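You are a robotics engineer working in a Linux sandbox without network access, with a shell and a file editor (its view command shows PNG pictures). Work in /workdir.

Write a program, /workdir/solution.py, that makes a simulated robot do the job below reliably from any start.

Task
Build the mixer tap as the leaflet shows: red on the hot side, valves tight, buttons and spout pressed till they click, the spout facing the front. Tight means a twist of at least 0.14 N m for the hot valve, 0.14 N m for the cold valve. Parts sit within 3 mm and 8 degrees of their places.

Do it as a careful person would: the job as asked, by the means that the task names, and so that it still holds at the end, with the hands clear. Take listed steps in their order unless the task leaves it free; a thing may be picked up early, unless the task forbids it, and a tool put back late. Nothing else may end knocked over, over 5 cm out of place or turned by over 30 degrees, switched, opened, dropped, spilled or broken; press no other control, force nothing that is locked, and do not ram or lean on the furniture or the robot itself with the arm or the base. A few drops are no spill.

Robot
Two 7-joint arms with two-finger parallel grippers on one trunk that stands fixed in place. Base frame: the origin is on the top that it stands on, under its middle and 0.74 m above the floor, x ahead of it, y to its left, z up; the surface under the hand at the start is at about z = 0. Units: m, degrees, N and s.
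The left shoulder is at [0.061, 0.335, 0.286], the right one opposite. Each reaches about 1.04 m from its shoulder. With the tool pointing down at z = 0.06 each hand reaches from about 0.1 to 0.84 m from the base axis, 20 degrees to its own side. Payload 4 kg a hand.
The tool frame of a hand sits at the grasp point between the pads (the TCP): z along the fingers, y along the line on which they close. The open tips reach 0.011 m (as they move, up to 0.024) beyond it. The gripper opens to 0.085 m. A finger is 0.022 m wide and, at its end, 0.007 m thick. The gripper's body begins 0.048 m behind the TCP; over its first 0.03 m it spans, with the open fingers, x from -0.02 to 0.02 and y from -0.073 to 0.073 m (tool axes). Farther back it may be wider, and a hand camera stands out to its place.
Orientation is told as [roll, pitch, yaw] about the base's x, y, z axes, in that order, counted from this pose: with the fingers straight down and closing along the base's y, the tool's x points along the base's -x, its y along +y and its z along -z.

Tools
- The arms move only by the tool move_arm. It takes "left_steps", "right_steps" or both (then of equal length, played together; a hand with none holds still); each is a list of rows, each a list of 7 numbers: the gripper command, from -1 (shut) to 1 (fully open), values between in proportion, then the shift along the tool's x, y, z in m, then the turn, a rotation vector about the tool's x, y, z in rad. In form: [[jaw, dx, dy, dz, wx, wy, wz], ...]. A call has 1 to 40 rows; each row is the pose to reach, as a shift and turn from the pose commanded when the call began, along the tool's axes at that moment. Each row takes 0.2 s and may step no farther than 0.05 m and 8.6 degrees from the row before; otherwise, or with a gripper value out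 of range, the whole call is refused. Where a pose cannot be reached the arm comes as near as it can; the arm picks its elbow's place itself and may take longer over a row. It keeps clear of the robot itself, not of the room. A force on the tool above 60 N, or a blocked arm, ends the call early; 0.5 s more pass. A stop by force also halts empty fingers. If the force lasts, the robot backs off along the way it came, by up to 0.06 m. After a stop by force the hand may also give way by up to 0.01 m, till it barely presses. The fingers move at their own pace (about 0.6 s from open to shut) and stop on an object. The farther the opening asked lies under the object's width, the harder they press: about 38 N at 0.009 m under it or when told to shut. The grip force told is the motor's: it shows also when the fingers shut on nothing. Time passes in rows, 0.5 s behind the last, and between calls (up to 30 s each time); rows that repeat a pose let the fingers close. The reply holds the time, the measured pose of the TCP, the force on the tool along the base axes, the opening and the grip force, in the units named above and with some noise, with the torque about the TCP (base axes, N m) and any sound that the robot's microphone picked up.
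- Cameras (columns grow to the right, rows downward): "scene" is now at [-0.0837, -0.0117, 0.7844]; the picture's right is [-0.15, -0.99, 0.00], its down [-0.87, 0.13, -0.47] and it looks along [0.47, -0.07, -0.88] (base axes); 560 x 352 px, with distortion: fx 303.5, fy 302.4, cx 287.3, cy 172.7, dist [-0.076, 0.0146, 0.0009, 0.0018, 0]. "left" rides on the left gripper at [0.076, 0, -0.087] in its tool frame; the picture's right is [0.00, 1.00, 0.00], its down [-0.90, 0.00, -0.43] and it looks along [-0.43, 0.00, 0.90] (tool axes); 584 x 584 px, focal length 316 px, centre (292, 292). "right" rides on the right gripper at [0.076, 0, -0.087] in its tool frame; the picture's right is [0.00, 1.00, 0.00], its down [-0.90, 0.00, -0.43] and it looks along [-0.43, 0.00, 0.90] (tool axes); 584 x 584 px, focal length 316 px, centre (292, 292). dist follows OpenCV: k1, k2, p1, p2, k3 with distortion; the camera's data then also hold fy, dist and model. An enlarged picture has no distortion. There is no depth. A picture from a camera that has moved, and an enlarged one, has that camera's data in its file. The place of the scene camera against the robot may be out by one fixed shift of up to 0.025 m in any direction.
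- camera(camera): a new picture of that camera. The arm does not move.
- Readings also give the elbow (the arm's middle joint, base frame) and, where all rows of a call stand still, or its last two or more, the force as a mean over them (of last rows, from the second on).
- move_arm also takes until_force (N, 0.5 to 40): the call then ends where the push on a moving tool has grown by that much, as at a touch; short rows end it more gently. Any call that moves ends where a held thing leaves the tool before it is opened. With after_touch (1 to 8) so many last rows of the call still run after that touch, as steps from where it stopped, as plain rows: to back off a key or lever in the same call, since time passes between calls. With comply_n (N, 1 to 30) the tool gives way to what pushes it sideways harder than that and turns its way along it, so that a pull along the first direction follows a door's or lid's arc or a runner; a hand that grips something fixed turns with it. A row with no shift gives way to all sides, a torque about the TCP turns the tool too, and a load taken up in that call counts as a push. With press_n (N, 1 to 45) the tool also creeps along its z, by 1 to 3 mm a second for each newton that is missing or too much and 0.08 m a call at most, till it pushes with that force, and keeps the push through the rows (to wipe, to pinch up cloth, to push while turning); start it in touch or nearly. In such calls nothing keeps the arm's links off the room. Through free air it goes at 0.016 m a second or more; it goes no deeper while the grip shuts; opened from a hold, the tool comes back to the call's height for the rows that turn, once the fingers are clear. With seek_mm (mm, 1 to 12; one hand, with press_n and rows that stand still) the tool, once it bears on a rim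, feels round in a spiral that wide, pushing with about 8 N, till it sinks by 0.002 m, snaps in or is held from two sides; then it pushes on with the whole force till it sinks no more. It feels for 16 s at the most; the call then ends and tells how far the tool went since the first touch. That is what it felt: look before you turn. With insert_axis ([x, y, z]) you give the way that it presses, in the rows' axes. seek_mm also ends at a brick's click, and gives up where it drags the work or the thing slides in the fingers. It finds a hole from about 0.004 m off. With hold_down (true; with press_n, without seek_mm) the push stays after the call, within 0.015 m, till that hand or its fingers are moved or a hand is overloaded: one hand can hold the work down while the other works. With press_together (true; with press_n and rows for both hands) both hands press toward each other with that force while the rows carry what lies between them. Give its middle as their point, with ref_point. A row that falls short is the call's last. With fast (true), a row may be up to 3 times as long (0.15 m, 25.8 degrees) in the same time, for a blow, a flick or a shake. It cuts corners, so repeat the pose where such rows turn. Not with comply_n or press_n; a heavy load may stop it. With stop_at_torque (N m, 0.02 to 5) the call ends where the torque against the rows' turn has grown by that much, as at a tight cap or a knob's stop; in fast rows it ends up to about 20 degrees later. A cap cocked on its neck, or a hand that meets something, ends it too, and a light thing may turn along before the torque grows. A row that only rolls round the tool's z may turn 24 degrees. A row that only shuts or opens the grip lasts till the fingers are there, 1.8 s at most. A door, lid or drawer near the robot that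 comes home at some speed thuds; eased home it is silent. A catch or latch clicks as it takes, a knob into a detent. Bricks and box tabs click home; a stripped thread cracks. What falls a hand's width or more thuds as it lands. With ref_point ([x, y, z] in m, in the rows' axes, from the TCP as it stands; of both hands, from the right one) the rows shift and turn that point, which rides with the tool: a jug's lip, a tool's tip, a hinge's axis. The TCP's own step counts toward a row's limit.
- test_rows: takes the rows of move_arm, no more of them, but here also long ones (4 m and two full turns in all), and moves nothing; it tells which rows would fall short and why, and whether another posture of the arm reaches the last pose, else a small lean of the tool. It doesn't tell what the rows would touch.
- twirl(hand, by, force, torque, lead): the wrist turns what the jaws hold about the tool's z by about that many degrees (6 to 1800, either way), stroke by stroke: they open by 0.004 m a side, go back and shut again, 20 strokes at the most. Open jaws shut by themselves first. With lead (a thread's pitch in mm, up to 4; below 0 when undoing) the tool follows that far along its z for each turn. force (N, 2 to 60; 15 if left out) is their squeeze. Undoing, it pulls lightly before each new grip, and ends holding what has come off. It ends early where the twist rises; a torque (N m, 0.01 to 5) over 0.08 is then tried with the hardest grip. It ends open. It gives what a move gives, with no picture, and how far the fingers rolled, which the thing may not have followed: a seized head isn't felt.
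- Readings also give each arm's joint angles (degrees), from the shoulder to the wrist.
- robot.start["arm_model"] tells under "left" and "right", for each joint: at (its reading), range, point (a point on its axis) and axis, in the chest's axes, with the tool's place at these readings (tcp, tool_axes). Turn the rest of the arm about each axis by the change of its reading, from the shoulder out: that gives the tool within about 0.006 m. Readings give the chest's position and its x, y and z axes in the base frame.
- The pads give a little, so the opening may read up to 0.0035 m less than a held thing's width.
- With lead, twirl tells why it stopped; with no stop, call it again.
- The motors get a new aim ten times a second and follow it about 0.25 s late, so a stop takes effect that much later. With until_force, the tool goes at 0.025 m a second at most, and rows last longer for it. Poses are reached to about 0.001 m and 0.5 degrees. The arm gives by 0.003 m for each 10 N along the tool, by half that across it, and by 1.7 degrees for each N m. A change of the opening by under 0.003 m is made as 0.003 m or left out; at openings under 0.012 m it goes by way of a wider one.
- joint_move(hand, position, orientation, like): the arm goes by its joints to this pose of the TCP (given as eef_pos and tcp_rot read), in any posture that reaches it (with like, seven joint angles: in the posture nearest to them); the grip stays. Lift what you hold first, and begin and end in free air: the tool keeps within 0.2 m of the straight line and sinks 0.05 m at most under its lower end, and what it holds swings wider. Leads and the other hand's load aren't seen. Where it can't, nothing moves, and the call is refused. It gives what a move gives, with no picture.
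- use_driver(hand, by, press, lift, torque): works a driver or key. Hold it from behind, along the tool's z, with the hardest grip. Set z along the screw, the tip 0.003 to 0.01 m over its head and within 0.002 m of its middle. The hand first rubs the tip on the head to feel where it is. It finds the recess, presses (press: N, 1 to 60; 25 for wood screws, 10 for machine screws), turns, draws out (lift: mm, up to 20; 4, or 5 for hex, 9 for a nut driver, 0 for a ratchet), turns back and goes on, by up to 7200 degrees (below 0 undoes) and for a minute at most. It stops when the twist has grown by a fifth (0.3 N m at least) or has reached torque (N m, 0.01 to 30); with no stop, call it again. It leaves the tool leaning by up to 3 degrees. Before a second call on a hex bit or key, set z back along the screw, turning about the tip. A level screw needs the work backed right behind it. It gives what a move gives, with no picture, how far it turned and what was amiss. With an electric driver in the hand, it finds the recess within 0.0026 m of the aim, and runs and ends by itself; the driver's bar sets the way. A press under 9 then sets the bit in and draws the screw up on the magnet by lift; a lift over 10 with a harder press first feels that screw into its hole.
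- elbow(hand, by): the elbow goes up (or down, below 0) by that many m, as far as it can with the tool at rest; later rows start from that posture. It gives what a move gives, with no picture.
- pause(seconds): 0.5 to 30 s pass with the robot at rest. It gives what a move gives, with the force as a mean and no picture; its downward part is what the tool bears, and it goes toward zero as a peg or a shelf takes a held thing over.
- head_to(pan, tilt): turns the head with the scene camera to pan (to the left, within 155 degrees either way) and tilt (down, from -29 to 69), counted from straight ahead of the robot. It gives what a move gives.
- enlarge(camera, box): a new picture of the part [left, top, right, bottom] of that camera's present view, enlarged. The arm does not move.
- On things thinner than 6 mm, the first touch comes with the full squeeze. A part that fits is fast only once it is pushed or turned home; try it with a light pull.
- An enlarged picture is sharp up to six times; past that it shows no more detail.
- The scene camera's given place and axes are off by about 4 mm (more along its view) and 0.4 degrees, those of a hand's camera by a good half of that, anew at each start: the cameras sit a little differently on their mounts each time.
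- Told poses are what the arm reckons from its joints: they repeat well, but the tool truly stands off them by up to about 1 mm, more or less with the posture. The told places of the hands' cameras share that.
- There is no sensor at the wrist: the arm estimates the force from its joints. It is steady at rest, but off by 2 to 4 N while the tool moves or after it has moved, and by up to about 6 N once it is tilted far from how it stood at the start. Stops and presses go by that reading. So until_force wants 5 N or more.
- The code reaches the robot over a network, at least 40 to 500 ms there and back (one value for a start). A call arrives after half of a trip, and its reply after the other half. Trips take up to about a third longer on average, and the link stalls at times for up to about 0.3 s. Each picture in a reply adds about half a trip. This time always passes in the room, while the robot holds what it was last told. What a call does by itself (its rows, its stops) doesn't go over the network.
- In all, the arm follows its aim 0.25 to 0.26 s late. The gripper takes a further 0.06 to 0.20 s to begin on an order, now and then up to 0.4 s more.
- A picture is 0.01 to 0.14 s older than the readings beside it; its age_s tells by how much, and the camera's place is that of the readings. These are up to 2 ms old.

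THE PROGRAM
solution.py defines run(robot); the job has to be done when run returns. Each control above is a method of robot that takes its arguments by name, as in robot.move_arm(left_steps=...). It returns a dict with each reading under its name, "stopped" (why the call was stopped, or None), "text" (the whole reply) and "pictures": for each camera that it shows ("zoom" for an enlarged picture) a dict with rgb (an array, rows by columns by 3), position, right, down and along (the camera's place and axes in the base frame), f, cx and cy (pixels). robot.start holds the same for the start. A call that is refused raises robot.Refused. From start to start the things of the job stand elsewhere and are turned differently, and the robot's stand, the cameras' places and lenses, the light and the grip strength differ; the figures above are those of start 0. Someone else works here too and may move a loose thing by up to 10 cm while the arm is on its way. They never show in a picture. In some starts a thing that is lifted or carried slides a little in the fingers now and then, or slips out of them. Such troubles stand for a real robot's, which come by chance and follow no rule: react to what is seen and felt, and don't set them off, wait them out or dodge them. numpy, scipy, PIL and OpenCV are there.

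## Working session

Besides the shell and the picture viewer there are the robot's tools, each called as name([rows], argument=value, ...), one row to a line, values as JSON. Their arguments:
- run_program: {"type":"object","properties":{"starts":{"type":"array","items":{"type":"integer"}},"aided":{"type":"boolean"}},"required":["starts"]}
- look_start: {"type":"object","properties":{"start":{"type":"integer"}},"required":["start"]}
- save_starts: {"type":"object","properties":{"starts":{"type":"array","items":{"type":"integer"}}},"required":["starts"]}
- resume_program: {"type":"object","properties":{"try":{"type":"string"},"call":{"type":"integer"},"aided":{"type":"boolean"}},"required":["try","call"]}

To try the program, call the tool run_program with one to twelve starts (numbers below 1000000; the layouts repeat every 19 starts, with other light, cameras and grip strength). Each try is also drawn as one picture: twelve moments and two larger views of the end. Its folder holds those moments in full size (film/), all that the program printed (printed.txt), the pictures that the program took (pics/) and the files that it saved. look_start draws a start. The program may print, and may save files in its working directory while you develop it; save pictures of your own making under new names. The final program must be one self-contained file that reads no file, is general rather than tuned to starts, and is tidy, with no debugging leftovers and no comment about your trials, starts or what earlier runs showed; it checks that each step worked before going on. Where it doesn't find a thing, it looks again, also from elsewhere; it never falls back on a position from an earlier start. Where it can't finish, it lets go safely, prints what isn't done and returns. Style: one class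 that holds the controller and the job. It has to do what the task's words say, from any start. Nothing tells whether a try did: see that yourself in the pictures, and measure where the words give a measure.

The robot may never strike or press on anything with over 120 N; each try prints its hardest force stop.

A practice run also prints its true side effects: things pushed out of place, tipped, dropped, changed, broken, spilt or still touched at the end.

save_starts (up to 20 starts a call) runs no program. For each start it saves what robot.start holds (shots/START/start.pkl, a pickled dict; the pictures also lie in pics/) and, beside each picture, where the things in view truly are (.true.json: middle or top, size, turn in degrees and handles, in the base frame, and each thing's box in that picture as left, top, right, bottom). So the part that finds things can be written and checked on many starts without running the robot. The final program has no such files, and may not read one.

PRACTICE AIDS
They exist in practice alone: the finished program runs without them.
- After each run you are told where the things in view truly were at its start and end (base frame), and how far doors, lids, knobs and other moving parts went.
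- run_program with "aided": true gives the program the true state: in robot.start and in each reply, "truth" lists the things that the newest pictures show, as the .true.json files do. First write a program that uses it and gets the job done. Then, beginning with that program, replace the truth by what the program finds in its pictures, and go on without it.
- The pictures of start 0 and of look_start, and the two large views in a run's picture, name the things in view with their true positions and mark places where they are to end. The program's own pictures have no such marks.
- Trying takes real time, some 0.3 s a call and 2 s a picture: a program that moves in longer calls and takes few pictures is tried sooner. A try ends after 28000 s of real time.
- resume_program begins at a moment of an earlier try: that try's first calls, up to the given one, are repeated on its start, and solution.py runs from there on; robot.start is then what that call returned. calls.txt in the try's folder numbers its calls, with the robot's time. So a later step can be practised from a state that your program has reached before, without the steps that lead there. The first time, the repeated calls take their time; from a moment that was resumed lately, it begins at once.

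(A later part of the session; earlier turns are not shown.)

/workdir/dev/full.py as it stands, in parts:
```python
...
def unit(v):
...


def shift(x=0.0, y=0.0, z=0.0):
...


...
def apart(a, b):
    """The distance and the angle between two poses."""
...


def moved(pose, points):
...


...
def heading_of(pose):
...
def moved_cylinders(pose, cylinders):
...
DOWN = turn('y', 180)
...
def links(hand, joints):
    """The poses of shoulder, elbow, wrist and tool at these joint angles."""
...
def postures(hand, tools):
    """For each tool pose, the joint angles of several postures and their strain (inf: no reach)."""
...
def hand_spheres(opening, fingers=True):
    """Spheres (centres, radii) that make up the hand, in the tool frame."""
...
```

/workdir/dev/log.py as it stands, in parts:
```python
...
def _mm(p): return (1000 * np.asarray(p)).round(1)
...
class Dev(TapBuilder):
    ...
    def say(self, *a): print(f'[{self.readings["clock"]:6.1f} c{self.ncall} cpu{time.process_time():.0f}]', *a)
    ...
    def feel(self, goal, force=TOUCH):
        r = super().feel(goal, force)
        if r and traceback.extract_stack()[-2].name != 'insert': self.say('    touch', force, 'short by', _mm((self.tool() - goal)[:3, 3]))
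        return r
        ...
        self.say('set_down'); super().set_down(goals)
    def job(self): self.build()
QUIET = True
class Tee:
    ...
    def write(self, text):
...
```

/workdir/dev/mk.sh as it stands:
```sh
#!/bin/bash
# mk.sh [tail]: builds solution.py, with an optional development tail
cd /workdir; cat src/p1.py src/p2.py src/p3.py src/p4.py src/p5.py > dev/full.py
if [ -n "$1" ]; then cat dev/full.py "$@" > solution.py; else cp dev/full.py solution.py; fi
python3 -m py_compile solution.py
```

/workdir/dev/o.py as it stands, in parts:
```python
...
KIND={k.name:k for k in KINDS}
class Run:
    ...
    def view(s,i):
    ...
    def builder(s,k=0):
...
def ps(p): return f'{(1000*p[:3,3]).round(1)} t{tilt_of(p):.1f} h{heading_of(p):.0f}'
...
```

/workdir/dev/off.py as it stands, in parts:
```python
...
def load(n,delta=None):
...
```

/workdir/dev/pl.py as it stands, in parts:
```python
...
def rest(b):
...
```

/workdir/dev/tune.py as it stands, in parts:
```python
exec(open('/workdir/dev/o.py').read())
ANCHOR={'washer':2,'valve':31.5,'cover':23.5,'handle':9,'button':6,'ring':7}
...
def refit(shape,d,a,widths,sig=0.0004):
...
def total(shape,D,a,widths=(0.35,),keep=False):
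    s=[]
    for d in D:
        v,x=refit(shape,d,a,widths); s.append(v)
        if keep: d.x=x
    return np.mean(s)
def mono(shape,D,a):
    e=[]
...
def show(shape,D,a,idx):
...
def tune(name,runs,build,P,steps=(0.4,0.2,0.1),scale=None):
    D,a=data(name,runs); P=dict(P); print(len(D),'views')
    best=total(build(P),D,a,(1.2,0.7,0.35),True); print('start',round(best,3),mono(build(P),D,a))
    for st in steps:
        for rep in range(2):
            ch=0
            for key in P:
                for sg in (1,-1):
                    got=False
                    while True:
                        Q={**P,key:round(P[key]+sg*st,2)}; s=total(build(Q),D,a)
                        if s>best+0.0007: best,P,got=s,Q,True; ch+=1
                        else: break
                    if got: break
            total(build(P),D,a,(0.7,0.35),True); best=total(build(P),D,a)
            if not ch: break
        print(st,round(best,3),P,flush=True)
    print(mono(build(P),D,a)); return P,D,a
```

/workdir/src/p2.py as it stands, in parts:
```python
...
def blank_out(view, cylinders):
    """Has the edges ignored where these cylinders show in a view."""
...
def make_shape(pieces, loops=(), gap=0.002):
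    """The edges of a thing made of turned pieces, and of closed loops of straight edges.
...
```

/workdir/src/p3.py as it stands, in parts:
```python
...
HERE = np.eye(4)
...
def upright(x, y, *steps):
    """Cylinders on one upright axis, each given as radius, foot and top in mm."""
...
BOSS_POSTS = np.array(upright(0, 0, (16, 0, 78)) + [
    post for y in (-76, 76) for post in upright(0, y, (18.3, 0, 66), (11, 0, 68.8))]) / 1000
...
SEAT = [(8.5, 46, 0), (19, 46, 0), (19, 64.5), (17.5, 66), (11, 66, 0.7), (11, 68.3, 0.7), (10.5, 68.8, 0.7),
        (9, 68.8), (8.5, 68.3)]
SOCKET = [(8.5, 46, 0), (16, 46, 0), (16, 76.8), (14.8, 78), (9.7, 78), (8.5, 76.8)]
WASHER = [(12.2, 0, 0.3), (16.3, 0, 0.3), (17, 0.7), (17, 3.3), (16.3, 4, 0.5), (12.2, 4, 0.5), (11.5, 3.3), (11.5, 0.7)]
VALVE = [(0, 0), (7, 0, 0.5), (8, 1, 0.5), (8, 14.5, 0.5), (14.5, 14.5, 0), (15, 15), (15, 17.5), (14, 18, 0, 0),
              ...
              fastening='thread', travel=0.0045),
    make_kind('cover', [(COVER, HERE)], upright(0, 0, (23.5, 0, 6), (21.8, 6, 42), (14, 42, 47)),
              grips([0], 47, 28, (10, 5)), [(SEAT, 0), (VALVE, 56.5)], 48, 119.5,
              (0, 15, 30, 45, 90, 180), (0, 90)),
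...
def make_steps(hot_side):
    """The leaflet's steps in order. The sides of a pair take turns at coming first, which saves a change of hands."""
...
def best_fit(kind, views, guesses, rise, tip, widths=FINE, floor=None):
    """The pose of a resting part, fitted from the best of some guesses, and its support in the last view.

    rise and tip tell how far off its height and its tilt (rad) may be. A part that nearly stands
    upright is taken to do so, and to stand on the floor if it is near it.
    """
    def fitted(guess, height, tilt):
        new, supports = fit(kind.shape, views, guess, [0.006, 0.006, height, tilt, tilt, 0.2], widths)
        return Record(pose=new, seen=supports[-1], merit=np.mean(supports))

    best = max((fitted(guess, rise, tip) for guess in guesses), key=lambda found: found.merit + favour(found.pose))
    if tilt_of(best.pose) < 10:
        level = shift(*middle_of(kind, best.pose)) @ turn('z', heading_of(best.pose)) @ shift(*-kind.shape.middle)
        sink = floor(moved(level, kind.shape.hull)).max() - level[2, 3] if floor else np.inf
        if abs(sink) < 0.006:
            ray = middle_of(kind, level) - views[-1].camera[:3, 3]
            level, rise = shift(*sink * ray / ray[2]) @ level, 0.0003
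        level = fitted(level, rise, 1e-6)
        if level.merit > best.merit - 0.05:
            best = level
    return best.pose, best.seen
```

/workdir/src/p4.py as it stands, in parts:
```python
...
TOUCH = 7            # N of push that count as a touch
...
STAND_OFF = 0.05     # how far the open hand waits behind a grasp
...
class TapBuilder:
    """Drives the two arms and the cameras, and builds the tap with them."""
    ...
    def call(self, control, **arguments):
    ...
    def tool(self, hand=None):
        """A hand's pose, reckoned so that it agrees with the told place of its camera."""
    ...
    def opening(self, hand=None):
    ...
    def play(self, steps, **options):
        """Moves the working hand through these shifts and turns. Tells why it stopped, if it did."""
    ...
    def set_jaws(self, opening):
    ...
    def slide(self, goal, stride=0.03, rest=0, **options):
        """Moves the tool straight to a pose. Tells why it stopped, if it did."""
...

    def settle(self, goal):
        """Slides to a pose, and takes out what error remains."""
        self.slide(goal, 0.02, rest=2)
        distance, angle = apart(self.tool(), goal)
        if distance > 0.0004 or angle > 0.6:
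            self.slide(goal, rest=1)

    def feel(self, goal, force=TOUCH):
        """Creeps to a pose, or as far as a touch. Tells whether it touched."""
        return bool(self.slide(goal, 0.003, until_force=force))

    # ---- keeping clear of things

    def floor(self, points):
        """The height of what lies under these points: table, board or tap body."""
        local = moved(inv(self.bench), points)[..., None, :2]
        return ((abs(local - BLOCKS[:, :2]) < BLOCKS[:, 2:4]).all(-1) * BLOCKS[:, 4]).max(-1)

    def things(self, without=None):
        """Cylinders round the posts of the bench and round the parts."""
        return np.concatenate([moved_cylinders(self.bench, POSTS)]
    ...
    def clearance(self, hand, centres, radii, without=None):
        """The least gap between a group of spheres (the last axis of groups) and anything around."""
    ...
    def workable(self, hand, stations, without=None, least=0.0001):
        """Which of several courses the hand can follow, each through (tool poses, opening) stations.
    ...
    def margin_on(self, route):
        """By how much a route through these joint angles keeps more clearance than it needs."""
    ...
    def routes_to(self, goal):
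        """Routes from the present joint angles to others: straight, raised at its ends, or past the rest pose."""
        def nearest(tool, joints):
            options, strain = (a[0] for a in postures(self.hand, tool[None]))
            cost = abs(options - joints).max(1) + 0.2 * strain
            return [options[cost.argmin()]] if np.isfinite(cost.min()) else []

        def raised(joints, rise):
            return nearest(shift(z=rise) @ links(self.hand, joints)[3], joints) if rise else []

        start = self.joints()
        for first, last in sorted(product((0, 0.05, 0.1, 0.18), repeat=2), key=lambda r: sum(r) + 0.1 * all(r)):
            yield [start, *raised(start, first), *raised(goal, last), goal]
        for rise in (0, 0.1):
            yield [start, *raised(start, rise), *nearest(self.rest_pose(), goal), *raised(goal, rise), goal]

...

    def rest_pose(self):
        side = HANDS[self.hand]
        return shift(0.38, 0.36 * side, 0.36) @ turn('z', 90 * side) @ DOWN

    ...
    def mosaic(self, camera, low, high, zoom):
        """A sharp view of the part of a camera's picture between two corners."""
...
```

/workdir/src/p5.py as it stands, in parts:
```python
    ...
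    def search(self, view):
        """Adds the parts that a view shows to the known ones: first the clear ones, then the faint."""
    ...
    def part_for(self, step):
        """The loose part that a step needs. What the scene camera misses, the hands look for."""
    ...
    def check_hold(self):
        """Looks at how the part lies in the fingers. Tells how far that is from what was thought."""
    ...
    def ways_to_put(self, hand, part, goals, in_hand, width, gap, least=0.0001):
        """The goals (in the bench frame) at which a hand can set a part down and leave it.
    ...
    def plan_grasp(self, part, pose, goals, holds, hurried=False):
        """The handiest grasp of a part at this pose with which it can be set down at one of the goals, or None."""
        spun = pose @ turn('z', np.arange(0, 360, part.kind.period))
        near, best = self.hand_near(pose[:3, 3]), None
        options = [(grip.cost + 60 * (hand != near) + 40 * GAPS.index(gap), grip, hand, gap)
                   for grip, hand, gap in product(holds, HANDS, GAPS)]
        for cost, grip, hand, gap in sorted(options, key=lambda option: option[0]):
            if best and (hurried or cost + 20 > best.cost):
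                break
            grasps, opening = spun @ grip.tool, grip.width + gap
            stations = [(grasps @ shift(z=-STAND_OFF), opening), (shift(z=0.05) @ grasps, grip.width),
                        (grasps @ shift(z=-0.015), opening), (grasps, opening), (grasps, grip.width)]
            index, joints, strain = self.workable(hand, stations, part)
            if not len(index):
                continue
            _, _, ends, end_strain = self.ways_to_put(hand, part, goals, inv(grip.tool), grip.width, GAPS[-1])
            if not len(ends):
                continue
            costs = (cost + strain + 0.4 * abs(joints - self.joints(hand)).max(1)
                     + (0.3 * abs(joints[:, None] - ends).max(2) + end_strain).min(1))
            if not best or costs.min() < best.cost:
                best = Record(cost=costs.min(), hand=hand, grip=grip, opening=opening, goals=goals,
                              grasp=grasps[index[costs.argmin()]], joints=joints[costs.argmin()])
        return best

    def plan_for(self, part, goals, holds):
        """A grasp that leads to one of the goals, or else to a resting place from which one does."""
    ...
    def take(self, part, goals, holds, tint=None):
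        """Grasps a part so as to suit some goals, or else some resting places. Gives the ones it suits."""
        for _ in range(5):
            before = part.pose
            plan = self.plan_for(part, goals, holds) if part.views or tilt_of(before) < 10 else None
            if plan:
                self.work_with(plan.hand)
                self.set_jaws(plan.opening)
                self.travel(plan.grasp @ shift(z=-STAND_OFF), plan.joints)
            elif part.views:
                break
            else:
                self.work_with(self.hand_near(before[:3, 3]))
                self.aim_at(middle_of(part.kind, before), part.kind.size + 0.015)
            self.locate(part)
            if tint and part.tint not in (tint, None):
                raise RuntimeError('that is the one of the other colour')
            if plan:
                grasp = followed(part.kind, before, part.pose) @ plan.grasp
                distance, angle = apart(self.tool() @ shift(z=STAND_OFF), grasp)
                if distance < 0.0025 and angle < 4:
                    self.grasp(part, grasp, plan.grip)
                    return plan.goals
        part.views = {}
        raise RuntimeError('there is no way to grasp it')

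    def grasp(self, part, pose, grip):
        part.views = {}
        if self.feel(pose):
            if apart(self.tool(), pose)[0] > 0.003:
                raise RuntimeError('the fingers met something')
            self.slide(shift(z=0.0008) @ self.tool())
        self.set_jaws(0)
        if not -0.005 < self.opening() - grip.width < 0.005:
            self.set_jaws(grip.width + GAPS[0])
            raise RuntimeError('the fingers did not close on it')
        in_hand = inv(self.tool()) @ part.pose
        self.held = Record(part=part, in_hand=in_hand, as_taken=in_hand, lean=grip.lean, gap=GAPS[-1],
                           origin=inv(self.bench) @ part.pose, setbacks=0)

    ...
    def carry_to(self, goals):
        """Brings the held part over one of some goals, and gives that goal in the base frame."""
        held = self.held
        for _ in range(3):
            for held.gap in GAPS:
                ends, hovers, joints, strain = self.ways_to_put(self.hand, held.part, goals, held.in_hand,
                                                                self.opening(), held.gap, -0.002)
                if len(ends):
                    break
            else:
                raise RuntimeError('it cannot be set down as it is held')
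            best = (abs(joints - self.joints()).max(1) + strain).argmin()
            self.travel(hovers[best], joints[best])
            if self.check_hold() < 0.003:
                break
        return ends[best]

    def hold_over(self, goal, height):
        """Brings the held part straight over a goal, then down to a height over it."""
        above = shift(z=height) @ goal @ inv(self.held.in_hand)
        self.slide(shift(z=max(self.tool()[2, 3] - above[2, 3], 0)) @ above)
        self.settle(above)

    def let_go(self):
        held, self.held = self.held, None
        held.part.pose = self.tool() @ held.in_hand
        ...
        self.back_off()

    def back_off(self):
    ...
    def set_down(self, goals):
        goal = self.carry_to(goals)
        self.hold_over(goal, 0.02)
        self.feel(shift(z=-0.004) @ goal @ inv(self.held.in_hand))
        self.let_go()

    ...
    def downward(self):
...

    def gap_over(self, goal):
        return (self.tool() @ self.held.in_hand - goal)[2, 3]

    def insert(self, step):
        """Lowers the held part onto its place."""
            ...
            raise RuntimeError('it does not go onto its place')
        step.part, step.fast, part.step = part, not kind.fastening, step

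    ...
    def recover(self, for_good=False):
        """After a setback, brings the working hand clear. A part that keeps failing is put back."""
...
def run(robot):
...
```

View /workdir/v/a.png

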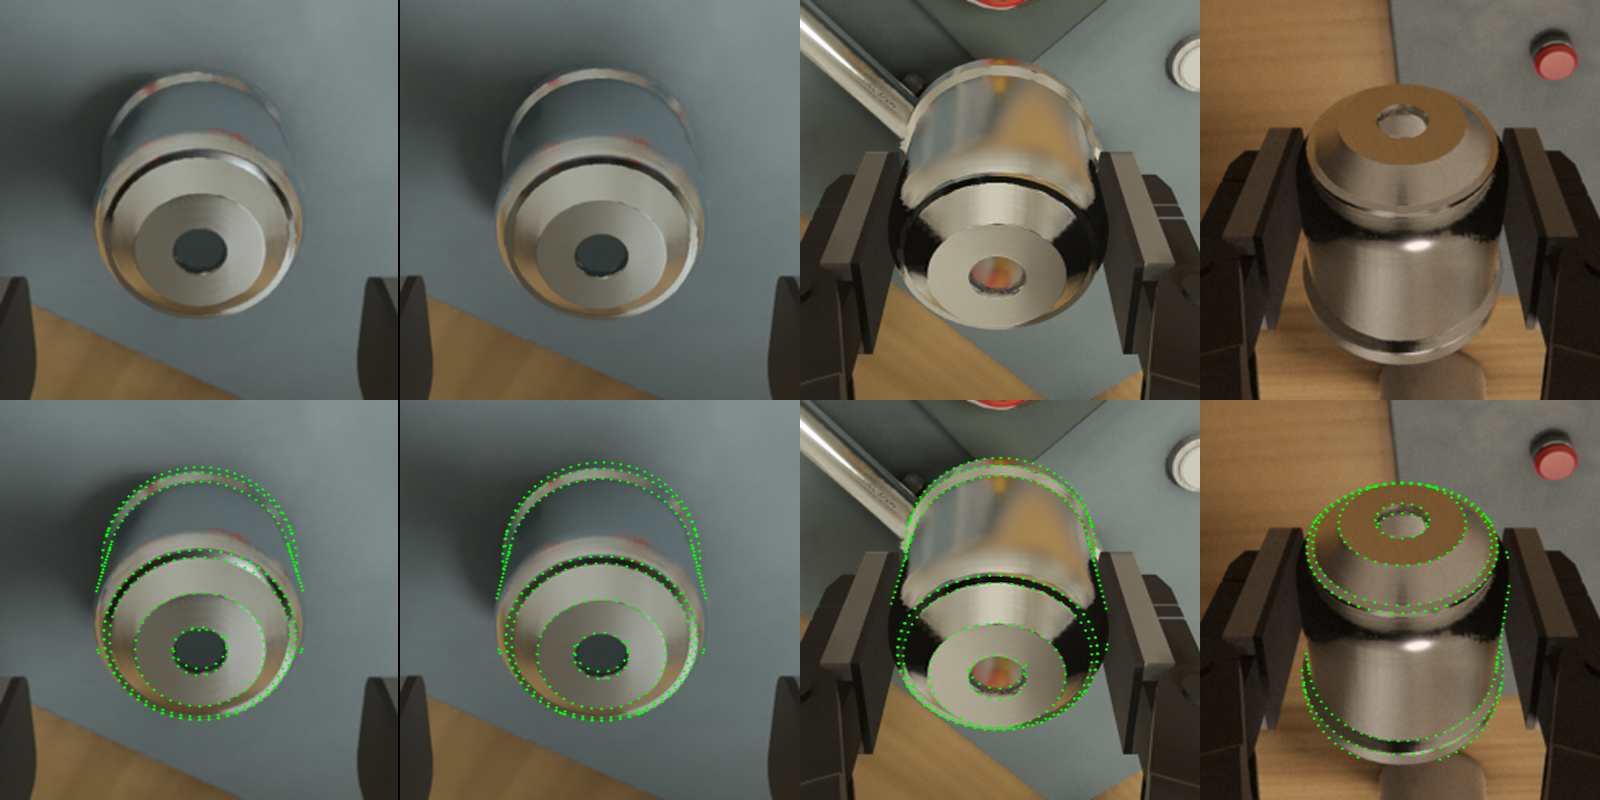

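```bash
cd /workdir; python3 - <<'E'
s=open('dev/tune.py').read()
s=s.replace('''    s=[]
    for d in D:
        v,x=refit(shape,d,a,widths); s.append(v)
        if keep: d.x=x
    return np.mean(s)''','''    s=[]; num=den=0
    for d in D:
        v,x=refit(shape,d,a,widths); s.append(v)
        ray=unit(moved(d.true,a)[0]-d.view.camera[:3,3]); zp=d.true[:3,2]-(d.true[:3,2]@ray)*ray; num+=x[:3]@zp; den+=zp@zp
        if keep: d.x=x
    total.dz=1000*num/den
    return np.mean(s)''')
s=s.replace('''    for st in steps:
        for rep''','''    for st in steps:
        for g in range(2):
            total(build(P),D,a,(0.7,0.35),True); dz=total.dz
            P={k:round(v+dz,2) if k[0] in 'zH' else v for k,v in P.items()}
            for d in D: d.x=d.x*[0,0,0,1,1,1]
            cand=[{k:round(v*f if k[0]=='r' else (v-ANCHOR[name])*f+ANCHOR[name] if k[0] in 'zH' else v,2) for k,v in P.items()} for f in (0.98,0.99,0.995,1,1.005,1.01,1.02)]
            P=max(cand,key=lambda Q:total(build(Q),D,a,(1.2,0.7,0.35))); total(build(P),D,a,(1.2,0.7,0.35),True); best=total(build(P),D,a); print('  dz',round(dz,2),round(best,3),end='')
        for rep''')
s=s.replace("print(mono(build(P),D,a)); return","total(build(P),D,a); print(mono(build(P),D,a),'dz',round(total.dz,2)); return")
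open('dev/tune.py','w').write(s)
E
cat > dev/tu_cover.py <<'E'
exec(open('/workdir/dev/tune.py').read())
def build(P):
    g=Record(**P)
    return make_shape([([(20,0),(g.rf,0,.5),(g.rf,g.zf),(g.rb,g.zb),(g.r1,g.z1,0),(g.r2,g.z2,0),(g.r3,g.z3),(g.r5,g.z5),(g.r6,g.H),(g.rh,g.H),(g.rh,g.zh,0.5),(20,36,0)],HERE)])
R=['012_start8','012_start0','012_start16']
P0={'rf': 24.4, 'zf': 4.8, 'rb': 22.7, 'zb': 7.0, 'r1':23,'z1': 36.4, 'r2': 21.8, 'z2': 39.5, 'r3': 19.4, 'z3': 43.0, 'r5': 18.2, 'z5': 43.7, 'r6': 12.7, 'H': 48.1, 'rh': 5.4, 'zh': 45.4}
P,D,a=tune('cover',R,build,P0); show(build(P),D,a,[0,len(D)//2,len(D)-3,len(D)-1])
E
cat > dev/tu_wv.py <<'E'
exec(open('/workdir/dev/tune.py').read())
R=['012_start8','012_start0','012_start16']
def build(P):
    g=Record(**P)
    return make_shape([([(0,0),(g.rt-1,0,.5),(g.rt,1,.5),(g.rt,14.5,0),(14.5,14.5,0),(g.rf,g.z1),(14,18,0,0),(g.rc,g.z3,1,1),(g.rc,g.z4,0.5),(g.rd,g.z5),(g.rs,g.z5,.5),(g.rs,g.z6,.5),(g.re,g.H,.5),(0,g.H)],HERE)])
P,D,a=tune('valve',R,build,{'rt': 7.2, 'rf': 14.8, 'z1': 16.1, 'z3': 32.3, 'rc': 13.95, 'z4': 34, 'rd': 13.1, 'z5': 35, 'rs': 4, 'z6': 62.4, 're': 3, 'H': 63.8})
import time; time.sleep(20); os.system('cp v/a.png v/b.png'); show(build(P),D,a,[0,2,4,len(D)-1])
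E
export OPENBLAS_NUM_THREADS=1; time (python3 dev/tu_cover.py > /tmp/c.txt 2>&1 ; python3 dev/tu_wv.py; wait; cat /tmp/c.txt)
```

```text
25 views
start 0.76 depth err held 0.49+-0.39 free -0.38+-0.64
  dz -0.58 0.759  dz 0.0 0.7590.4 0.787 {'rt': 7.24, 'rf': 14.87, 'z1': np.float64(15.84), 'z3': np.float64(32.12), 'rc': 14.02, 'z4': np.float64(32.23), 'rd': 13.17, 'z5': np.float64(34.83), 'rs': 4.02, 'z6': np.float64(61.57), 're': 3.01, 'H': np.float64(63.38)}
  dz -0.13 0.783  dz -0.03 0.7810.2 0.787 {'rt': 7.04, 'rf': 14.87, 'z1': np.float64(15.68), 'z3': np.float64(31.76), 'rc': 14.02, 'z4': np.float64(31.87), 'rd': 13.17, 'z5': np.float64(34.67), 'rs': 4.02, 'z6': np.float64(61.41), 're': 3.01, 'H': np.float64(63.22)}
  dz 0.04 0.786  dz 0.01 0.7860.1 0.786 {'rt': 7.04, 'rf': 14.87, 'z1': np.float64(15.73), 'z3': np.float64(31.81), 'rc': 14.02, 'z4': np.float64(31.92), 'rd': 13.17, 'z5': np.float64(34.72), 'rs': 4.02, 'z6': np.float64(61.46), 're': 3.01, 'H': np.float64(63.27)}
depth err held 0.81+-0.37 free -0.57+-0.68 dz 0.0
36 views
start 0.722 depth err held -0.11+-0.82 free 0.20+-0.55
  dz -1.11 0.719  dz -0.07 0.7180.4 0.728 {'rf': 24.52, 'zf': np.float64(3.92), 'rb': 22.81, 'zb': np.float64(5.73), 'r1': 22.71, 'z1': np.float64(35.28), 'r2': 21.91, 'z2': np.float64(38.39), 'r3': 19.5, 'z3': np.float64(41.91), 'r5': 18.29, 'z5': np.float64(42.62), 'r6': 12.76, 'H': np.float64(47.04), 'rh': 5.43, 'zh': np.float64(44.32)}
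  dz -0.06 0.728  dz 0.03 0.7280.2 0.73 {'rf': 24.64, 'zf': np.float64(3.79), 'rb': 22.72, 'zb': np.float64(5.61), 'r1': 22.82, 'z1': np.float64(35.31), 'r2': 22.02, 'z2': np.float64(38.43), 'r3': 19.6, 'z3': np.float64(41.97), 'r5': 18.38, 'z5': np.float64(42.69), 'r6': 12.82, 'H': np.float64(47.13), 'rh': 5.46, 'zh': np.float64(44.39)}
  dz -0.07 0.73  dz -0.01 0.730.1 0.73 {'rf': 24.64, 'zf': np.float64(3.71), 'rb': 22.72, 'zb': np.float64(5.53), 'r1': 22.82, 'z1': np.float64(35.23), 'r2': 22.02, 'z2': np.float64(38.35), 'r3': 19.6, 'z3': np.float64(41.89), 'r5': 18.38, 'z5': np.float64(42.61), 'r6': 12.82, 'H': np.float64(47.05), 'rh': 5.46, 'zh': np.float64(44.31)}
depth err held -0.25+-0.77 free 0.29+-0.30 dz 0.0
real	2m24.051s
user	2m1.468s
sys	0m2.542s
```

View /workdir/v/a.png

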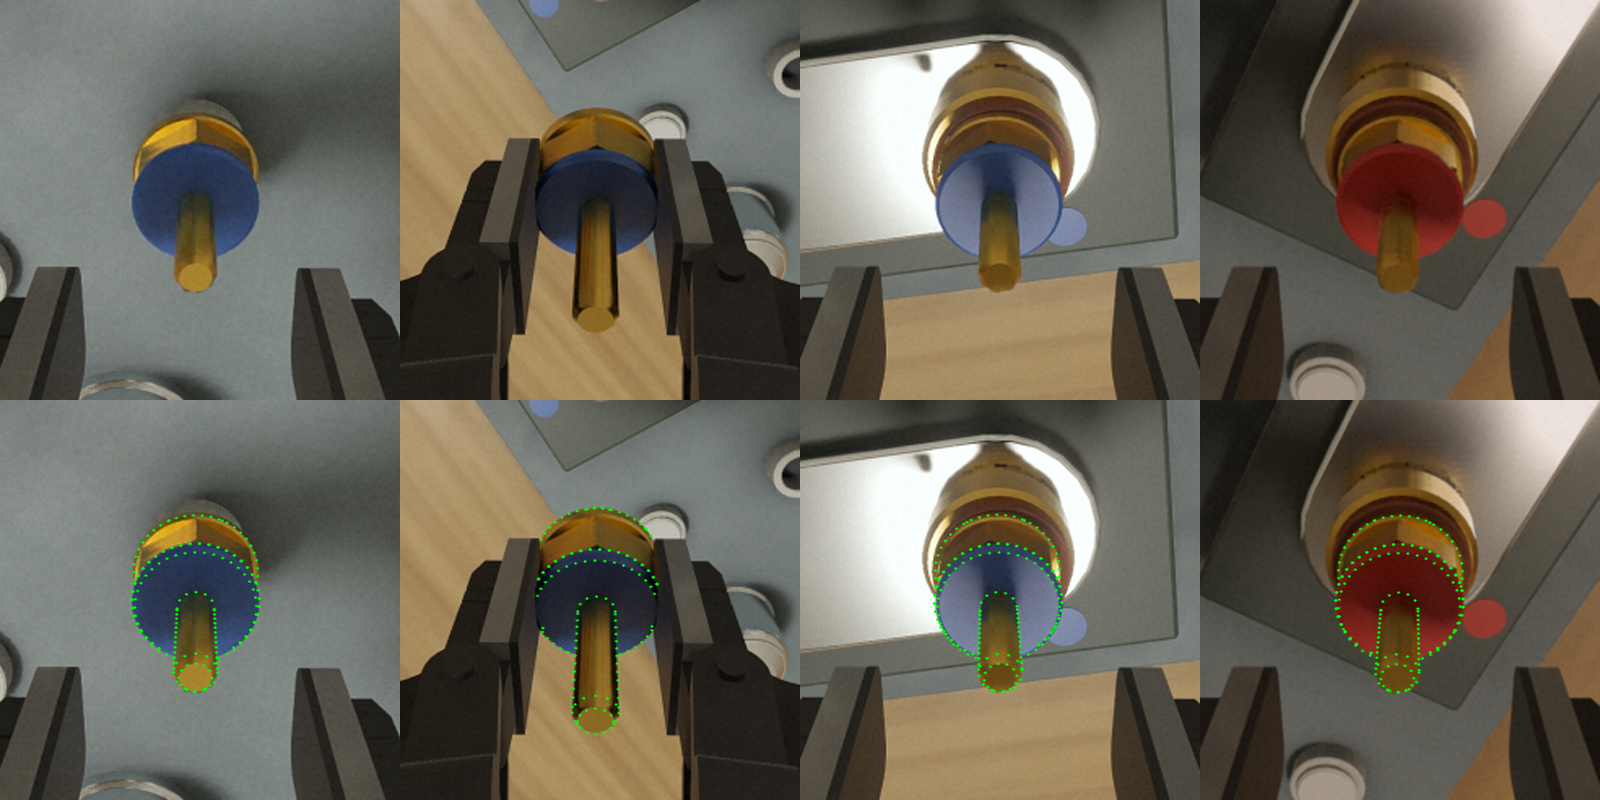

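```bash
cd /workdir; python3 - <<'E'
import re
s=open('src/p3.py').read()
def cut(s,a,b,new):
    i=s.index(a); j=s.index(b,i) if b else len(s); return s[:i]+new+s[j:]
s=cut(s,"WASHER = ","HUB = ",'''WASHER = [(12, 0.1, 0.3), (16.5, 0.1, 0.3), (17, 0.6), (17, 3.4), (16.5, 3.9, 0.5), (12, 3.9, 0.5), (11.5, 3.4),
          (11.5, 0.6)]
STEM = [(0, 34.7), (4, 34.7, 0.5), (4, 61.5, 0.5), (3, 63.2, 0.5), (0, 63.2)]
VALVE = [(0, 0), (6, 0, 0.5), (7, 1, 0.5), (7, 14.5, 0), (14.5, 14.5, 0), (14.9, 15.7), (14, 18, 0, 0), (14, 31.8, 1.5),
         (13.2, 34.7)] + STEM[1:]
COVER = [(20, 0), (24.6, 0, 0.5), (24.6, 3.7), (22.7, 5.5), (22.8, 35.2, 0), (22, 38.4, 0), (19.6, 41.9), (18.4, 42.6),
         (12.8, 47), (5.5, 47), (5.5, 44.3, 0.5), (20, 36, 0)]
''')
s=s.replace("upright(0, 0, (23.5, 0, 6), (21.8, 6, 42), (14, 42, 47))","upright(0, 0, (23.5, 0, 41), (17, 41, 47))")
open('src/p3.py','w').write(s)
E
cat > /tmp/q.py <<'E'
exec(open('/workdir/dev/pl.py').read().split('for n in sys')[0])
r=Run('012_start8'); b=r.builder(); rest(b); m=r.V[19]; b.hand='left'; ih=inv(m['tool'])@m['found'][1]; st=make_steps(1)[0]; p=Record(kind=st.kind,pose=m['found'][1])
ends=b.bench@st.goals@inv(ih); print(ih.round(4))
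for op in (0.0332,0.0372):
    c,rr=hand_spheres(op); print(1000*b.clearance('left',moved(ends,c),rr,p)[:4]); e=moved(ends[0],c); print(np.sort(e[:,2]-rr)[:8]*1000)
print(postures('left',ends)[1].min(1))
E
export OPENBLAS_NUM_THREADS=1; python3 /tmp/q.py; grep -A14 "== hot cover" runs/012_start16/log.txt | head -24 | cut -c1-170; tail -12 runs/012_start16/calls.txt | cut -c1-250; grep -h "gap\|seek\|done" runs/012_start0/log.txt runs/012_start16/log.txt | cut -c1-120 | head -24
```

```text
[[ 0.69 -0.71 -0.17 -0.  ]
 [-0.7  -0.7   0.1  -0.  ]
 [-0.19  0.05 -0.98  0.02]
 [ 0.    0.    0.    1.  ]]
[-2.21 -2.21 -2.21 -2.21]
[60.73 61.4  62.09 62.62 63.29 63.38 64.51 64.59]
[-0.18 -0.18 -0.18 -0.18]
[60.95 61.63 62.31 62.84 63.51 63.6  64.73 64.89]
[0.   0.   0.   0.   0.   0.   0.   1.6  4.26  inf  inf  inf  inf  inf 3.78 1.17 0.   0.   0.   0.   0.   0.   0.   0.  ]
[ 389.7 c128 cpu18] == hot cover
      look#39x1 cover seen 0.45 [490.  309.9  28.2] t90.8 h-5 | err [1.4 0.7 4.8] true tilt 90 yaw -96.0
      look#40x1 cover seen 0.54 [493.  308.9  26.8] t87.4 h-5 | err [ 4.3 -0.3  4.9] true tilt 90 yaw -96.0
      look#40x2 cover seen 0.50 [489.7 309.2  23.8] t89.0 h-5 | err [1.1 0.1 1.2] true tilt 90 yaw -96.0
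      look#41x1 cover seen 0.53 [492.6 308.7  26.4] t87.5 h-5 | err [ 4.  -0.5  4.4] true tilt 90 yaw -96.0
      look#41x3 cover seen 0.50 [490.  309.1  23.5] t88.2 h-4 | err [ 1.4 -0.1  1.2] true tilt 90 yaw -96.0
[ 407.6 c139 cpu20] grasped cover left lean 80 cost 120.0 opening 0.0465 tool [519.8 306.5  36. ] t8.1 h174
hot cover: there is no free way for the arm
[ 417.1 c142 cpu21] == hot cover
hot cover: there is no free way for the arm
[ 418.9 c143 cpu22] set_down
      hold#42 moved 5.4 seen [0.56, 0.64, 0.63, 0.56] d [ 3.3 -0.3 -3.7] tilt 1.0 spin -0.0 | err [ 5.  -0.7  3.9] true tilt 90 yaw -96.0
      hold#43 moved 3.4 seen [0.56, 0.58, 0.6, 0.56] d [-2.1 -0.1  2.4] tilt 0.5 spin 0.0 | err [ 3.  -0.4  2.2] true tilt 91 yaw -94.0
      hold#44 moved 4.6 seen [0.56, 0.66, 0.57, 0.62] d [ 2.8 -0.  -3.2] tilt 0.7 spin -0.0 | err [ 6.3 -0.7  4.6] true tilt 90 yaw -95.0
[ 430.1 c153 cpu23]     touch 7 short by [0.5 0.1 8.1]
[ 432.8 c155 cpu23] == hot cover
      look#45x1 cover seen 0.43 [485.8 306.   27.9] t90.0 h-4 | err [2.2 0.  4.9] true tilt 90 yaw -95.0
      look#46x1 cover seen 0.53 [488.3 305.1  27. ] t87.3 h-4 | err [ 4.6 -0.8  5.1] true tilt 90 yaw -95.0
      look#46x2 cover seen 0.47 [485.3 305.6  24.3] t89.0 h-4 | err [ 1.7 -0.3  1.7] true tilt 90 yaw -95.0
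      look#47x1 cover seen 0.54 [488.  305.6  26.7] t87.5 h-4 | err [ 4.4 -0.3  4.7] true tilt 90 yaw -95.0
      look#47x3 cover seen 0.52 [485.8 305.7  24.2] t87.9 h-3 | err [ 2.3 -0.2  2.1] true tilt 90 yaw -95.0
[ 446.2 c164 cpu25] grasped cover left lean 80 cost 120.0 opening 0.0469 tool [515.2 303.   36.7] t7.8 h176
hot cover: there is no free way for the arm
[ 455.5 c167 cpu26] == hot cover
219 534.8 s enlarge
220 536.1 s move_arm
221 536.2 s enlarge
222 537.5 s move_arm
223 537.6 s enlarge
224 538.9 s move_arm
225 541.3 s move_arm
226 542.4 s move_arm
227 544.8 s move_arm
228 545.9 s move_arm
229 547.5 s move_arm
230 553.1 s joint_move
      gap -0.2 [0.3 0.2] [0.2, 0.5, 1.2]
[ 123.9 c63 cpu22]    done hot washer [-0.4 -0.4  0.6] t0.0 h-120
      gap 0.9 [ 0.5 -0.6] [0.6, 0.2, 1.8]
[ 156.7 c82 cpu23]    done cold washer [ 0.3 -0.3  1.1] t0.0 h0
      gap -0.5 [0.1 0.3] [0.3, 0.1, 2.1]
[ 283.9 c106 cpu24]    done cold valve [0.5 0.4 0.2] t0.0 h0
      gap -0.6 [ 0.4 -0.4] [0.5, 1.4, 2.4]
[ 425.5 c131 cpu26]    done hot valve [ 1.   0.3 -0.4] t0.0 h0
      gap 34.2 [-0.5  0.4] [0.1, -0.3, 2.0]
      gap 33.9 [-0.4  0.2] [-0.3, -0.3, 0.0]
[ 486.0 c164 cpu28]      {'press_n': 10, 'seek_mm': 3} went [ -1.7  -5.3 -27.5] 1.7 [0.02, 0.13, 0.04]
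      gap 6.3 [-2.1 -4.1] [0.2, 0.3, 0.7]
      gap 33.5 [-0.5 -0.6] [-1.9, 1.1, 1.2]
      gap 33.5 [-0.2 -1.1] [-0.5, -0.4, -0.2]
[ 523.5 c187 cpu29]      {'press_n': 10, 'seek_mm': 3} went [ -0.8  -3.6 -27.5] 1.1 [-0.08, 0.03, 0.22]
      gap 5.9 [-1.  -3.9] [-0.2, 1.7, 1.2]
      gap 34.2 [-0.6 -1.6] [0.1, 1.4, 1.1]
[ 599.7 c230 cpu32]      {'press_n': 10, 'seek_mm': 3} went [ -3.6  -2.5 -27.5] 1.7 [-0.18, 0.08, 0.14]
      gap 6.6 [-4.1 -3.2] [0.5, 1.4, 2.2]
      gap 34.2 [-0.1 -0.7] [-0.3, 1.4, 1.3]
      gap 34.1 [-0.1 -0.9] [0.7, 0.8, 0.8]
[ 639.0 c253 cpu33]      {'press_n': 10, 'seek_mm': 3} went [ -3.   -3.4 -27.3] 0.9 [-0.05, 0.17, 0.04]
      gap 6.8 [-3.  -3.7] [0.3, 1.9, 0.7]
      gap 28.7 [0.9 0.3] [0.2, 1.3, 0.1]
```

```bash
cd /workdir; cat > /tmp/q.py <<'E'
exec(open('/workdir/dev/pl.py').read().split('for n in sys')[0])
r=Run('012_start16'); v=r.mosaic(); b=r.builder(); blank_out(v,moved_cylinders(b.bench,BOSS_POSTS)); b.search(v); rest(b); b.lost_track=False
for st in make_steps(1):
    p=b.part_for(st)
    if st.title=='hot cover': break
    p.step=st; p.pose=shift(z=-st.kind.travel)@b.bench@st.goals[0]
p.pose=r.V[41]['found'][1]; p.views={1:1}; pl=b.plan_for(p,st.goals,p.kind.grips); b.hand='left'
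t=shift(z=0.04)@pl.grasp; j,s=postures('left',t[None]); q=j[0][(abs(j[0]-pl.joints).max(1)+s[0]).argmin()]
b.readings.update({'left_joint angles':q,'left_opening':0.0465}); b.tool=lambda hand=None:t
b.held=Record(part=p,in_hand=inv(pl.grasp)@p.pose)
e,h,J,S=b.ways_to_put('left',p,st.goals,b.held.in_hand,0.0465,0.009,-0.002); c=abs(J-q).max(1)+S; print(q.round(),len(e))
for k in np.argsort(c)[:8]:
    print(c[k].round(),J[k].round(),ps(h[k]),h[k][:3,2].round(1),[int(1000*b.margin_on(R)) for R in b.routes_to(J[k])])
E
export OPENBLAS_NUM_THREADS=1; python3 /tmp/q.py
```

```text
[ -5.  43.   0.  91. -14.  57.  21.] 13
142.0 [ -9.  54.   0. 135. 112. -77.   8.] [270.2  82.3 170. ] t100.0 h75 [-0.2 -1.  -0.2] [-76, -31, -63, -26, -53, -64, -44, -29, -29, -27, -39, -68, -39, -75, -59, -91, -101, -117]
146.0 [-19.  62. -36. 109. -32.  72. 145.] [277.9  77.9 170. ] t100.0 h45 [-0.7 -0.7 -0.2] [-19, -1, -17, 4, -15, 4, -11, 4, 4, 4, 4, 4, 4, 4, 4, 4, -7, 4]
150.0 [-23.  55. -18. 135. 115. -63.   2.] [270.2  82.3 170. ] t100.0 h75 [-0.2 -1.  -0.2] [-89, -45, -75, -25, -64, -64, -54, -30, -25, -28, -19, -68, -27, -75, -40, -91, -101, -117]
158.0 [ -2.  53.   0. 122. 123. -83.  -4.] [274.3  80.6 170. ] t100.0 h60 [-0.5 -0.9 -0.2] [-74, -71, -71, -81, -72, -112, -97, -73, -89, -85, -100, -117, -108, -124, -120, -141, -101, -117]
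158.0 [  4.  55.  18. 135. 111. -90.  14.] [270.2  82.3 170. ] t100.0 h75 [-0.2 -1.  -0.2] [-72, -33, -60, -36, -52, -76, -44, -30, -44, -34, -54, -81, -57, -88, -74, -103, -101, -117]
170.0 [ 11.  55.  18. 122. 119. -95.   3.] [274.3  80.6 170. ] t100.0 h60 [-0.5 -0.9 -0.2] [-75, -75, -75, -93, -86, -112, -111, -85, -101, -97, -111, -117, -121, -124, -132, -141, -101, -117]
173.0 [  5.  55.   0. 109. 131. -91. -12.] [277.9  77.9 170. ] t100.0 h45 [-0.7 -0.7 -0.2] [-117, -116, -116, -129, -130, -152, -156, -126, -138, -139, -148, -157, -162, -165, -169, -182, -101, -117]
174.0 [-16.  55. -18. 122. 129. -71. -13.] [274.3  80.6 170. ] t100.0 h60 [-0.5 -0.9 -0.2] [-75, -72, -72, -67, -72, -99, -81, -67, -75, -69, -86, -105, -94, -113, -108, -131, -101, -117]
```

```bash
cd /workdir; cat > dev/ed.py <<'E'
class F:
    def __init__(s,p): s.p='/workdir/'+p; s.s=open(s.p).read()
    def sub(s,a,b):
        assert a in s.s,a
        s.s=s.s.replace(a,b); return s
    def cut(s,a,b,new):
        i=s.s.index(a); j=s.s.index(b,i) if b else len(s.s); s.s=s.s[:i]+new+s.s[j:]; return s
    def save(s): open(s.p,'w').write(s.s)
E
python3 - <<'E'
exec(open('dev/ed.py').read())
f=F('src/p4.py')
f.cut("    def settle(self","    def feel(","")
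f.sub('''    # ---- keeping clear of things
''','''    def creep_up(self, goal, backward, distances):
        """Creeps toward a pose by stages, each of which takes out the error of the last. Tells whether it touched."""
        return any(self.feel(shift(*distance * np.array(backward)) @ goal) for distance in distances)

    # ---- keeping clear of things
''')
f.cut('        """Routes from the present','        def nearest','''        """Routes from the present joint angles to others: straight, raised at the ends, or with the arm swung up."""
''')
f.cut("        for rise in (0, 0.1):","    def rest_pose",'''        for swing, rise in product((15, 30, 45), (0, 0.08)):
            first, last = [start, *raised(start, rise)], [*raised(goal, rise), goal]
            yield [*first, first[-1] - swing * np.eye(7)[1], last[0] - swing * np.eye(7)[1], *last]
        yield [start, *raised(start, 0.1), *nearest(self.rest_pose(), goal), *raised(goal, 0.1), goal]

    def travel(self, tools, joints, costs):
        """Takes the working hand through free air to the handiest of some poses, each with its posture and cost.

        Gives the index of that pose.
        """
        turns = abs(joints - self.joints()).max(1)
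        for i in np.argsort(turns + costs)[:16]:
            distance, angle = apart(self.tool(), tools[i])
            if distance < 0.02 and angle < 15 and turns[i] < 30:
                self.slide(tools[i], rest=1)
                return i
            for route in self.routes_to(joints[i]):
                if self.margin_on(route) >= 0:
                    self.follow(route, tools[i])
                    return i
        raise RuntimeError('there is no free way for the arm')

    def follow(self, route, tool):
        """Moves the arm by its joints along a route that ends at this tool pose."""
        stops = [q for a, b in zip(route, route[1:]) for q in np.linspace(a, b, int(abs(b - a).max() / 110) + 2)[1:]]
        self.parked.discard(self.hand)
        for stop in stops:
            pose = tool if stop is stops[-1] else links(self.hand, stop)[3]
            orientation = Rotation.from_matrix((pose @ DOWN)[:3, :3]).as_euler('xyz', degrees=True)
            try:
                reply = self.call('joint_move', hand=self.hand, position=(pose[:3, 3] - self.drift[self.hand]).tolist(),
                                  orientation=orientation.tolist(), like=stop.tolist())
            except self.robot.Refused:
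                self.slide(pose)
            else:
                if reply['stopped']:
                    raise RuntimeError(reply['stopped'])

    def reach(self, tools, costs=0):
        """Travels to the handiest of these tool poses."""
        index, joints, strain = self.workable(self.hand, [(tools, self.opening())])
        if not len(index):
            raise RuntimeError('that is out of reach')
        self.travel(tools[index], joints, strain + (np.zeros(len(tools)) + costs)[index])

''')
f.save()
f=F('src/p5.py')
f.cut("            costs = (cost + strain + 0.4","        return best",'''            strain = strain + (0.3 * abs(joints[:, None] - ends).max(2) + end_strain).min(1)
            cost += (strain + 0.4 * abs(joints - self.joints(hand)).max(1)).min()
            if not best or cost < best.cost:
                best = Record(cost=cost, hand=hand, grip=grip, opening=opening, goals=goals,
                              grasps=grasps[index], joints=joints, strain=strain)
''')
f.sub("self.travel(plan.grasp @ shift(z=-STAND_OFF), plan.joints)","grasp = plan.grasps[self.travel(plan.grasps @ shift(z=-STAND_OFF), plan.joints, 2 * plan.strain)]")
f.sub("part.pose) @ plan.grasp\n","part.pose) @ grasp\n")
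f.sub("        if self.feel(pose):\n","        if self.creep_up(pose, -pose[:3, 2], (0.016, 0.006, 0)):\n")
f.sub("self.opening(), held.gap, -0.002)","self.opening(), held.gap, -0.004)")
f.sub('''            best = (abs(joints - self.joints()).max(1) + strain).argmin()
            self.travel(hovers[best], joints[best])
''','''            best = self.travel(hovers, joints, strain)
''')
f.cut("    def hold_over(","    def let_go",'''    def move_over(self, goal):
        """Brings the held part straight over a goal, at its present height."""
        self.slide(shift(z=self.gap_over(goal)) @ goal @ inv(self.held.in_hand), 0.02, rest=1)

    def lower(self, goal, *heights):
        """Lowers the held part by stages to these heights over a goal. Tells whether it touched."""
        return self.creep_up(goal @ inv(self.held.in_hand), (0, 0, 1), heights)

    def gap_over(self, goal):
        return (self.tool() @ self.held.in_hand - goal)[2, 3]

''')
f.sub('''        self.hold_over(goal, 0.02)
        self.feel(shift(z=-0.004) @ goal @ inv(self.held.in_hand))
''','''        self.move_over(goal)
        self.lower(goal, 0.015, -0.004)
''')
f.sub('''    def gap_over(self, goal):
        return (self.tool() @ self.held.in_hand - goal)[2, 3]

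    def insert''','''    def insert''')
f.cut("        for _ in range(3):\n            self.hold_over","        step.part, step.fast, part.step = part",'''        entry, leeway = kind.entry - kind.home, kind.slack + 0.002 * (not kind.fastening)
        self.move_over(goal)
        self.clicked = False
        if not self.lower(goal, entry + 0.012):
            self.check_hold()
            self.lower(goal, entry + 0.006, entry + 0.0015, -0.004 - kind.travel)
        if self.gap_over(goal) > leeway:
            self.feel(shift(z=-0.004 - self.gap_over(goal)) @ self.tool(), TOUCH + 2)
        if self.gap_over(goal) > leeway:
            self.play(np.zeros((5, 6)), press_n=10, seek_mm=4, insert_axis=self.downward())
            self.feel(shift(z=-0.004 - self.gap_over(goal)) @ self.tool())
        if self.gap_over(goal) > leeway:
            raise RuntimeError('it does not go onto its place')
''')
f.save()
f=F('src/p3.py').sub("[(SEAT, 0), (VALVE, 56.5)], 48, 119.5,","[(SEAT, 0), (VALVE, 56.5)], 48, 78,"); f.save()
f=F('dev/log.py')
f.sub("        if r and traceback.extract_stack()[-2].name != 'insert': self.say('    touch', force, 'short by', _mm((self.tool() - goal)[:3, 3]))","        print('        feel', 'TOUCH' if r else '', _mm((self.tool() - goal)[:3, 3]), round(apart(self.tool(), goal)[1], 1))")
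f.sub("    def job(self)",'''    def recover(self, *a, **k):
        self.dump(); super().recover(*a, **k)
    def dump(self):
        class P(pickle.Pickler):
            def persistent_id(s, o):
                if isinstance(o, Record) and hasattr(o, 'rests'): return o.name
                if isinstance(o, Record) and hasattr(o, 'rgb'): return 'view'
        d = {k: v for k, v in self.__dict__.items() if k not in ('robot', 'lenses')}; d['readings'] = {k: v for k, v in self.readings.items() if k != 'pictures'}
        with open(f'state{self.ncall}.pkl', 'wb') as h: P(h).dump(d)
        self.say('dump', traceback.format_exc().count('File'), ' < '.join(l.split(' in ')[-1] for l in traceback.format_exc().splitlines()[::-1] if 'File' in l))
    def job(self)''')
f.save()
f=F('dev/o.py'); f.s+='''
def state(run,call):
    class U(pickle.Unpickler):
        def persistent_load(s,p): return KIND.get(p)
    class R: start=pickle.load(open(f'/workdir/shots/{int(run.split("start")[-1])%19}/start.pkl','rb'))
    b=TapBuilder(R); b.__dict__.update(U(open(f'/workdir/runs/{run}/state{call}.pkl','rb')).load()); return b
'''; f.save()
E
cat > dev/t3.py <<'E'
_tighten = Dev.tighten
def _t(self):
    _tighten(self)
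    if getattr(self, 'tested', 0): return
    self.tested = 1
    self.slide(self.tool() @ shift(z=STAND_OFF), 0.01, rest=1)
    def yaw():
        r = self.robot.camera(camera=self.hand); return [(t['yaw'], t['centre'][2]) for t in r['truth'] if 'valve' == t['name'].split()[-1] and t['centre'][2] > 0.07]
    def step(a):
        self.jaws[self.hand] = self.jaws[self.hand]
        TapBuilder.play(self, np.outer(np.radians([a] * 3), np.eye(6)[5]) if abs(a) < 20 else np.outer(np.radians([a / 2, a, a]), np.eye(6)[5]))
        return round(heading_of(self.tool() @ DOWN), 1), self.readings[self.hand + '_moment'][2]
    print('  TQ free', [step(a) for a in (3, 3, -3, -3, -3, 3, 3)], yaw())
    self.set_jaws(0)
    print('  TQ loosen', [step(-3) for a in range(6)], yaw(), step(-20), yaw())
    print('  TQ tighten', [(step(3), yaw()) for a in range(17)])
    self.set_jaws(0.04); print('  TQ end', yaw()); self.back_off()
Dev.tighten = _t
E
dev/mk.sh dev/log.py dev/t3.py
```

```text
(no output)
```

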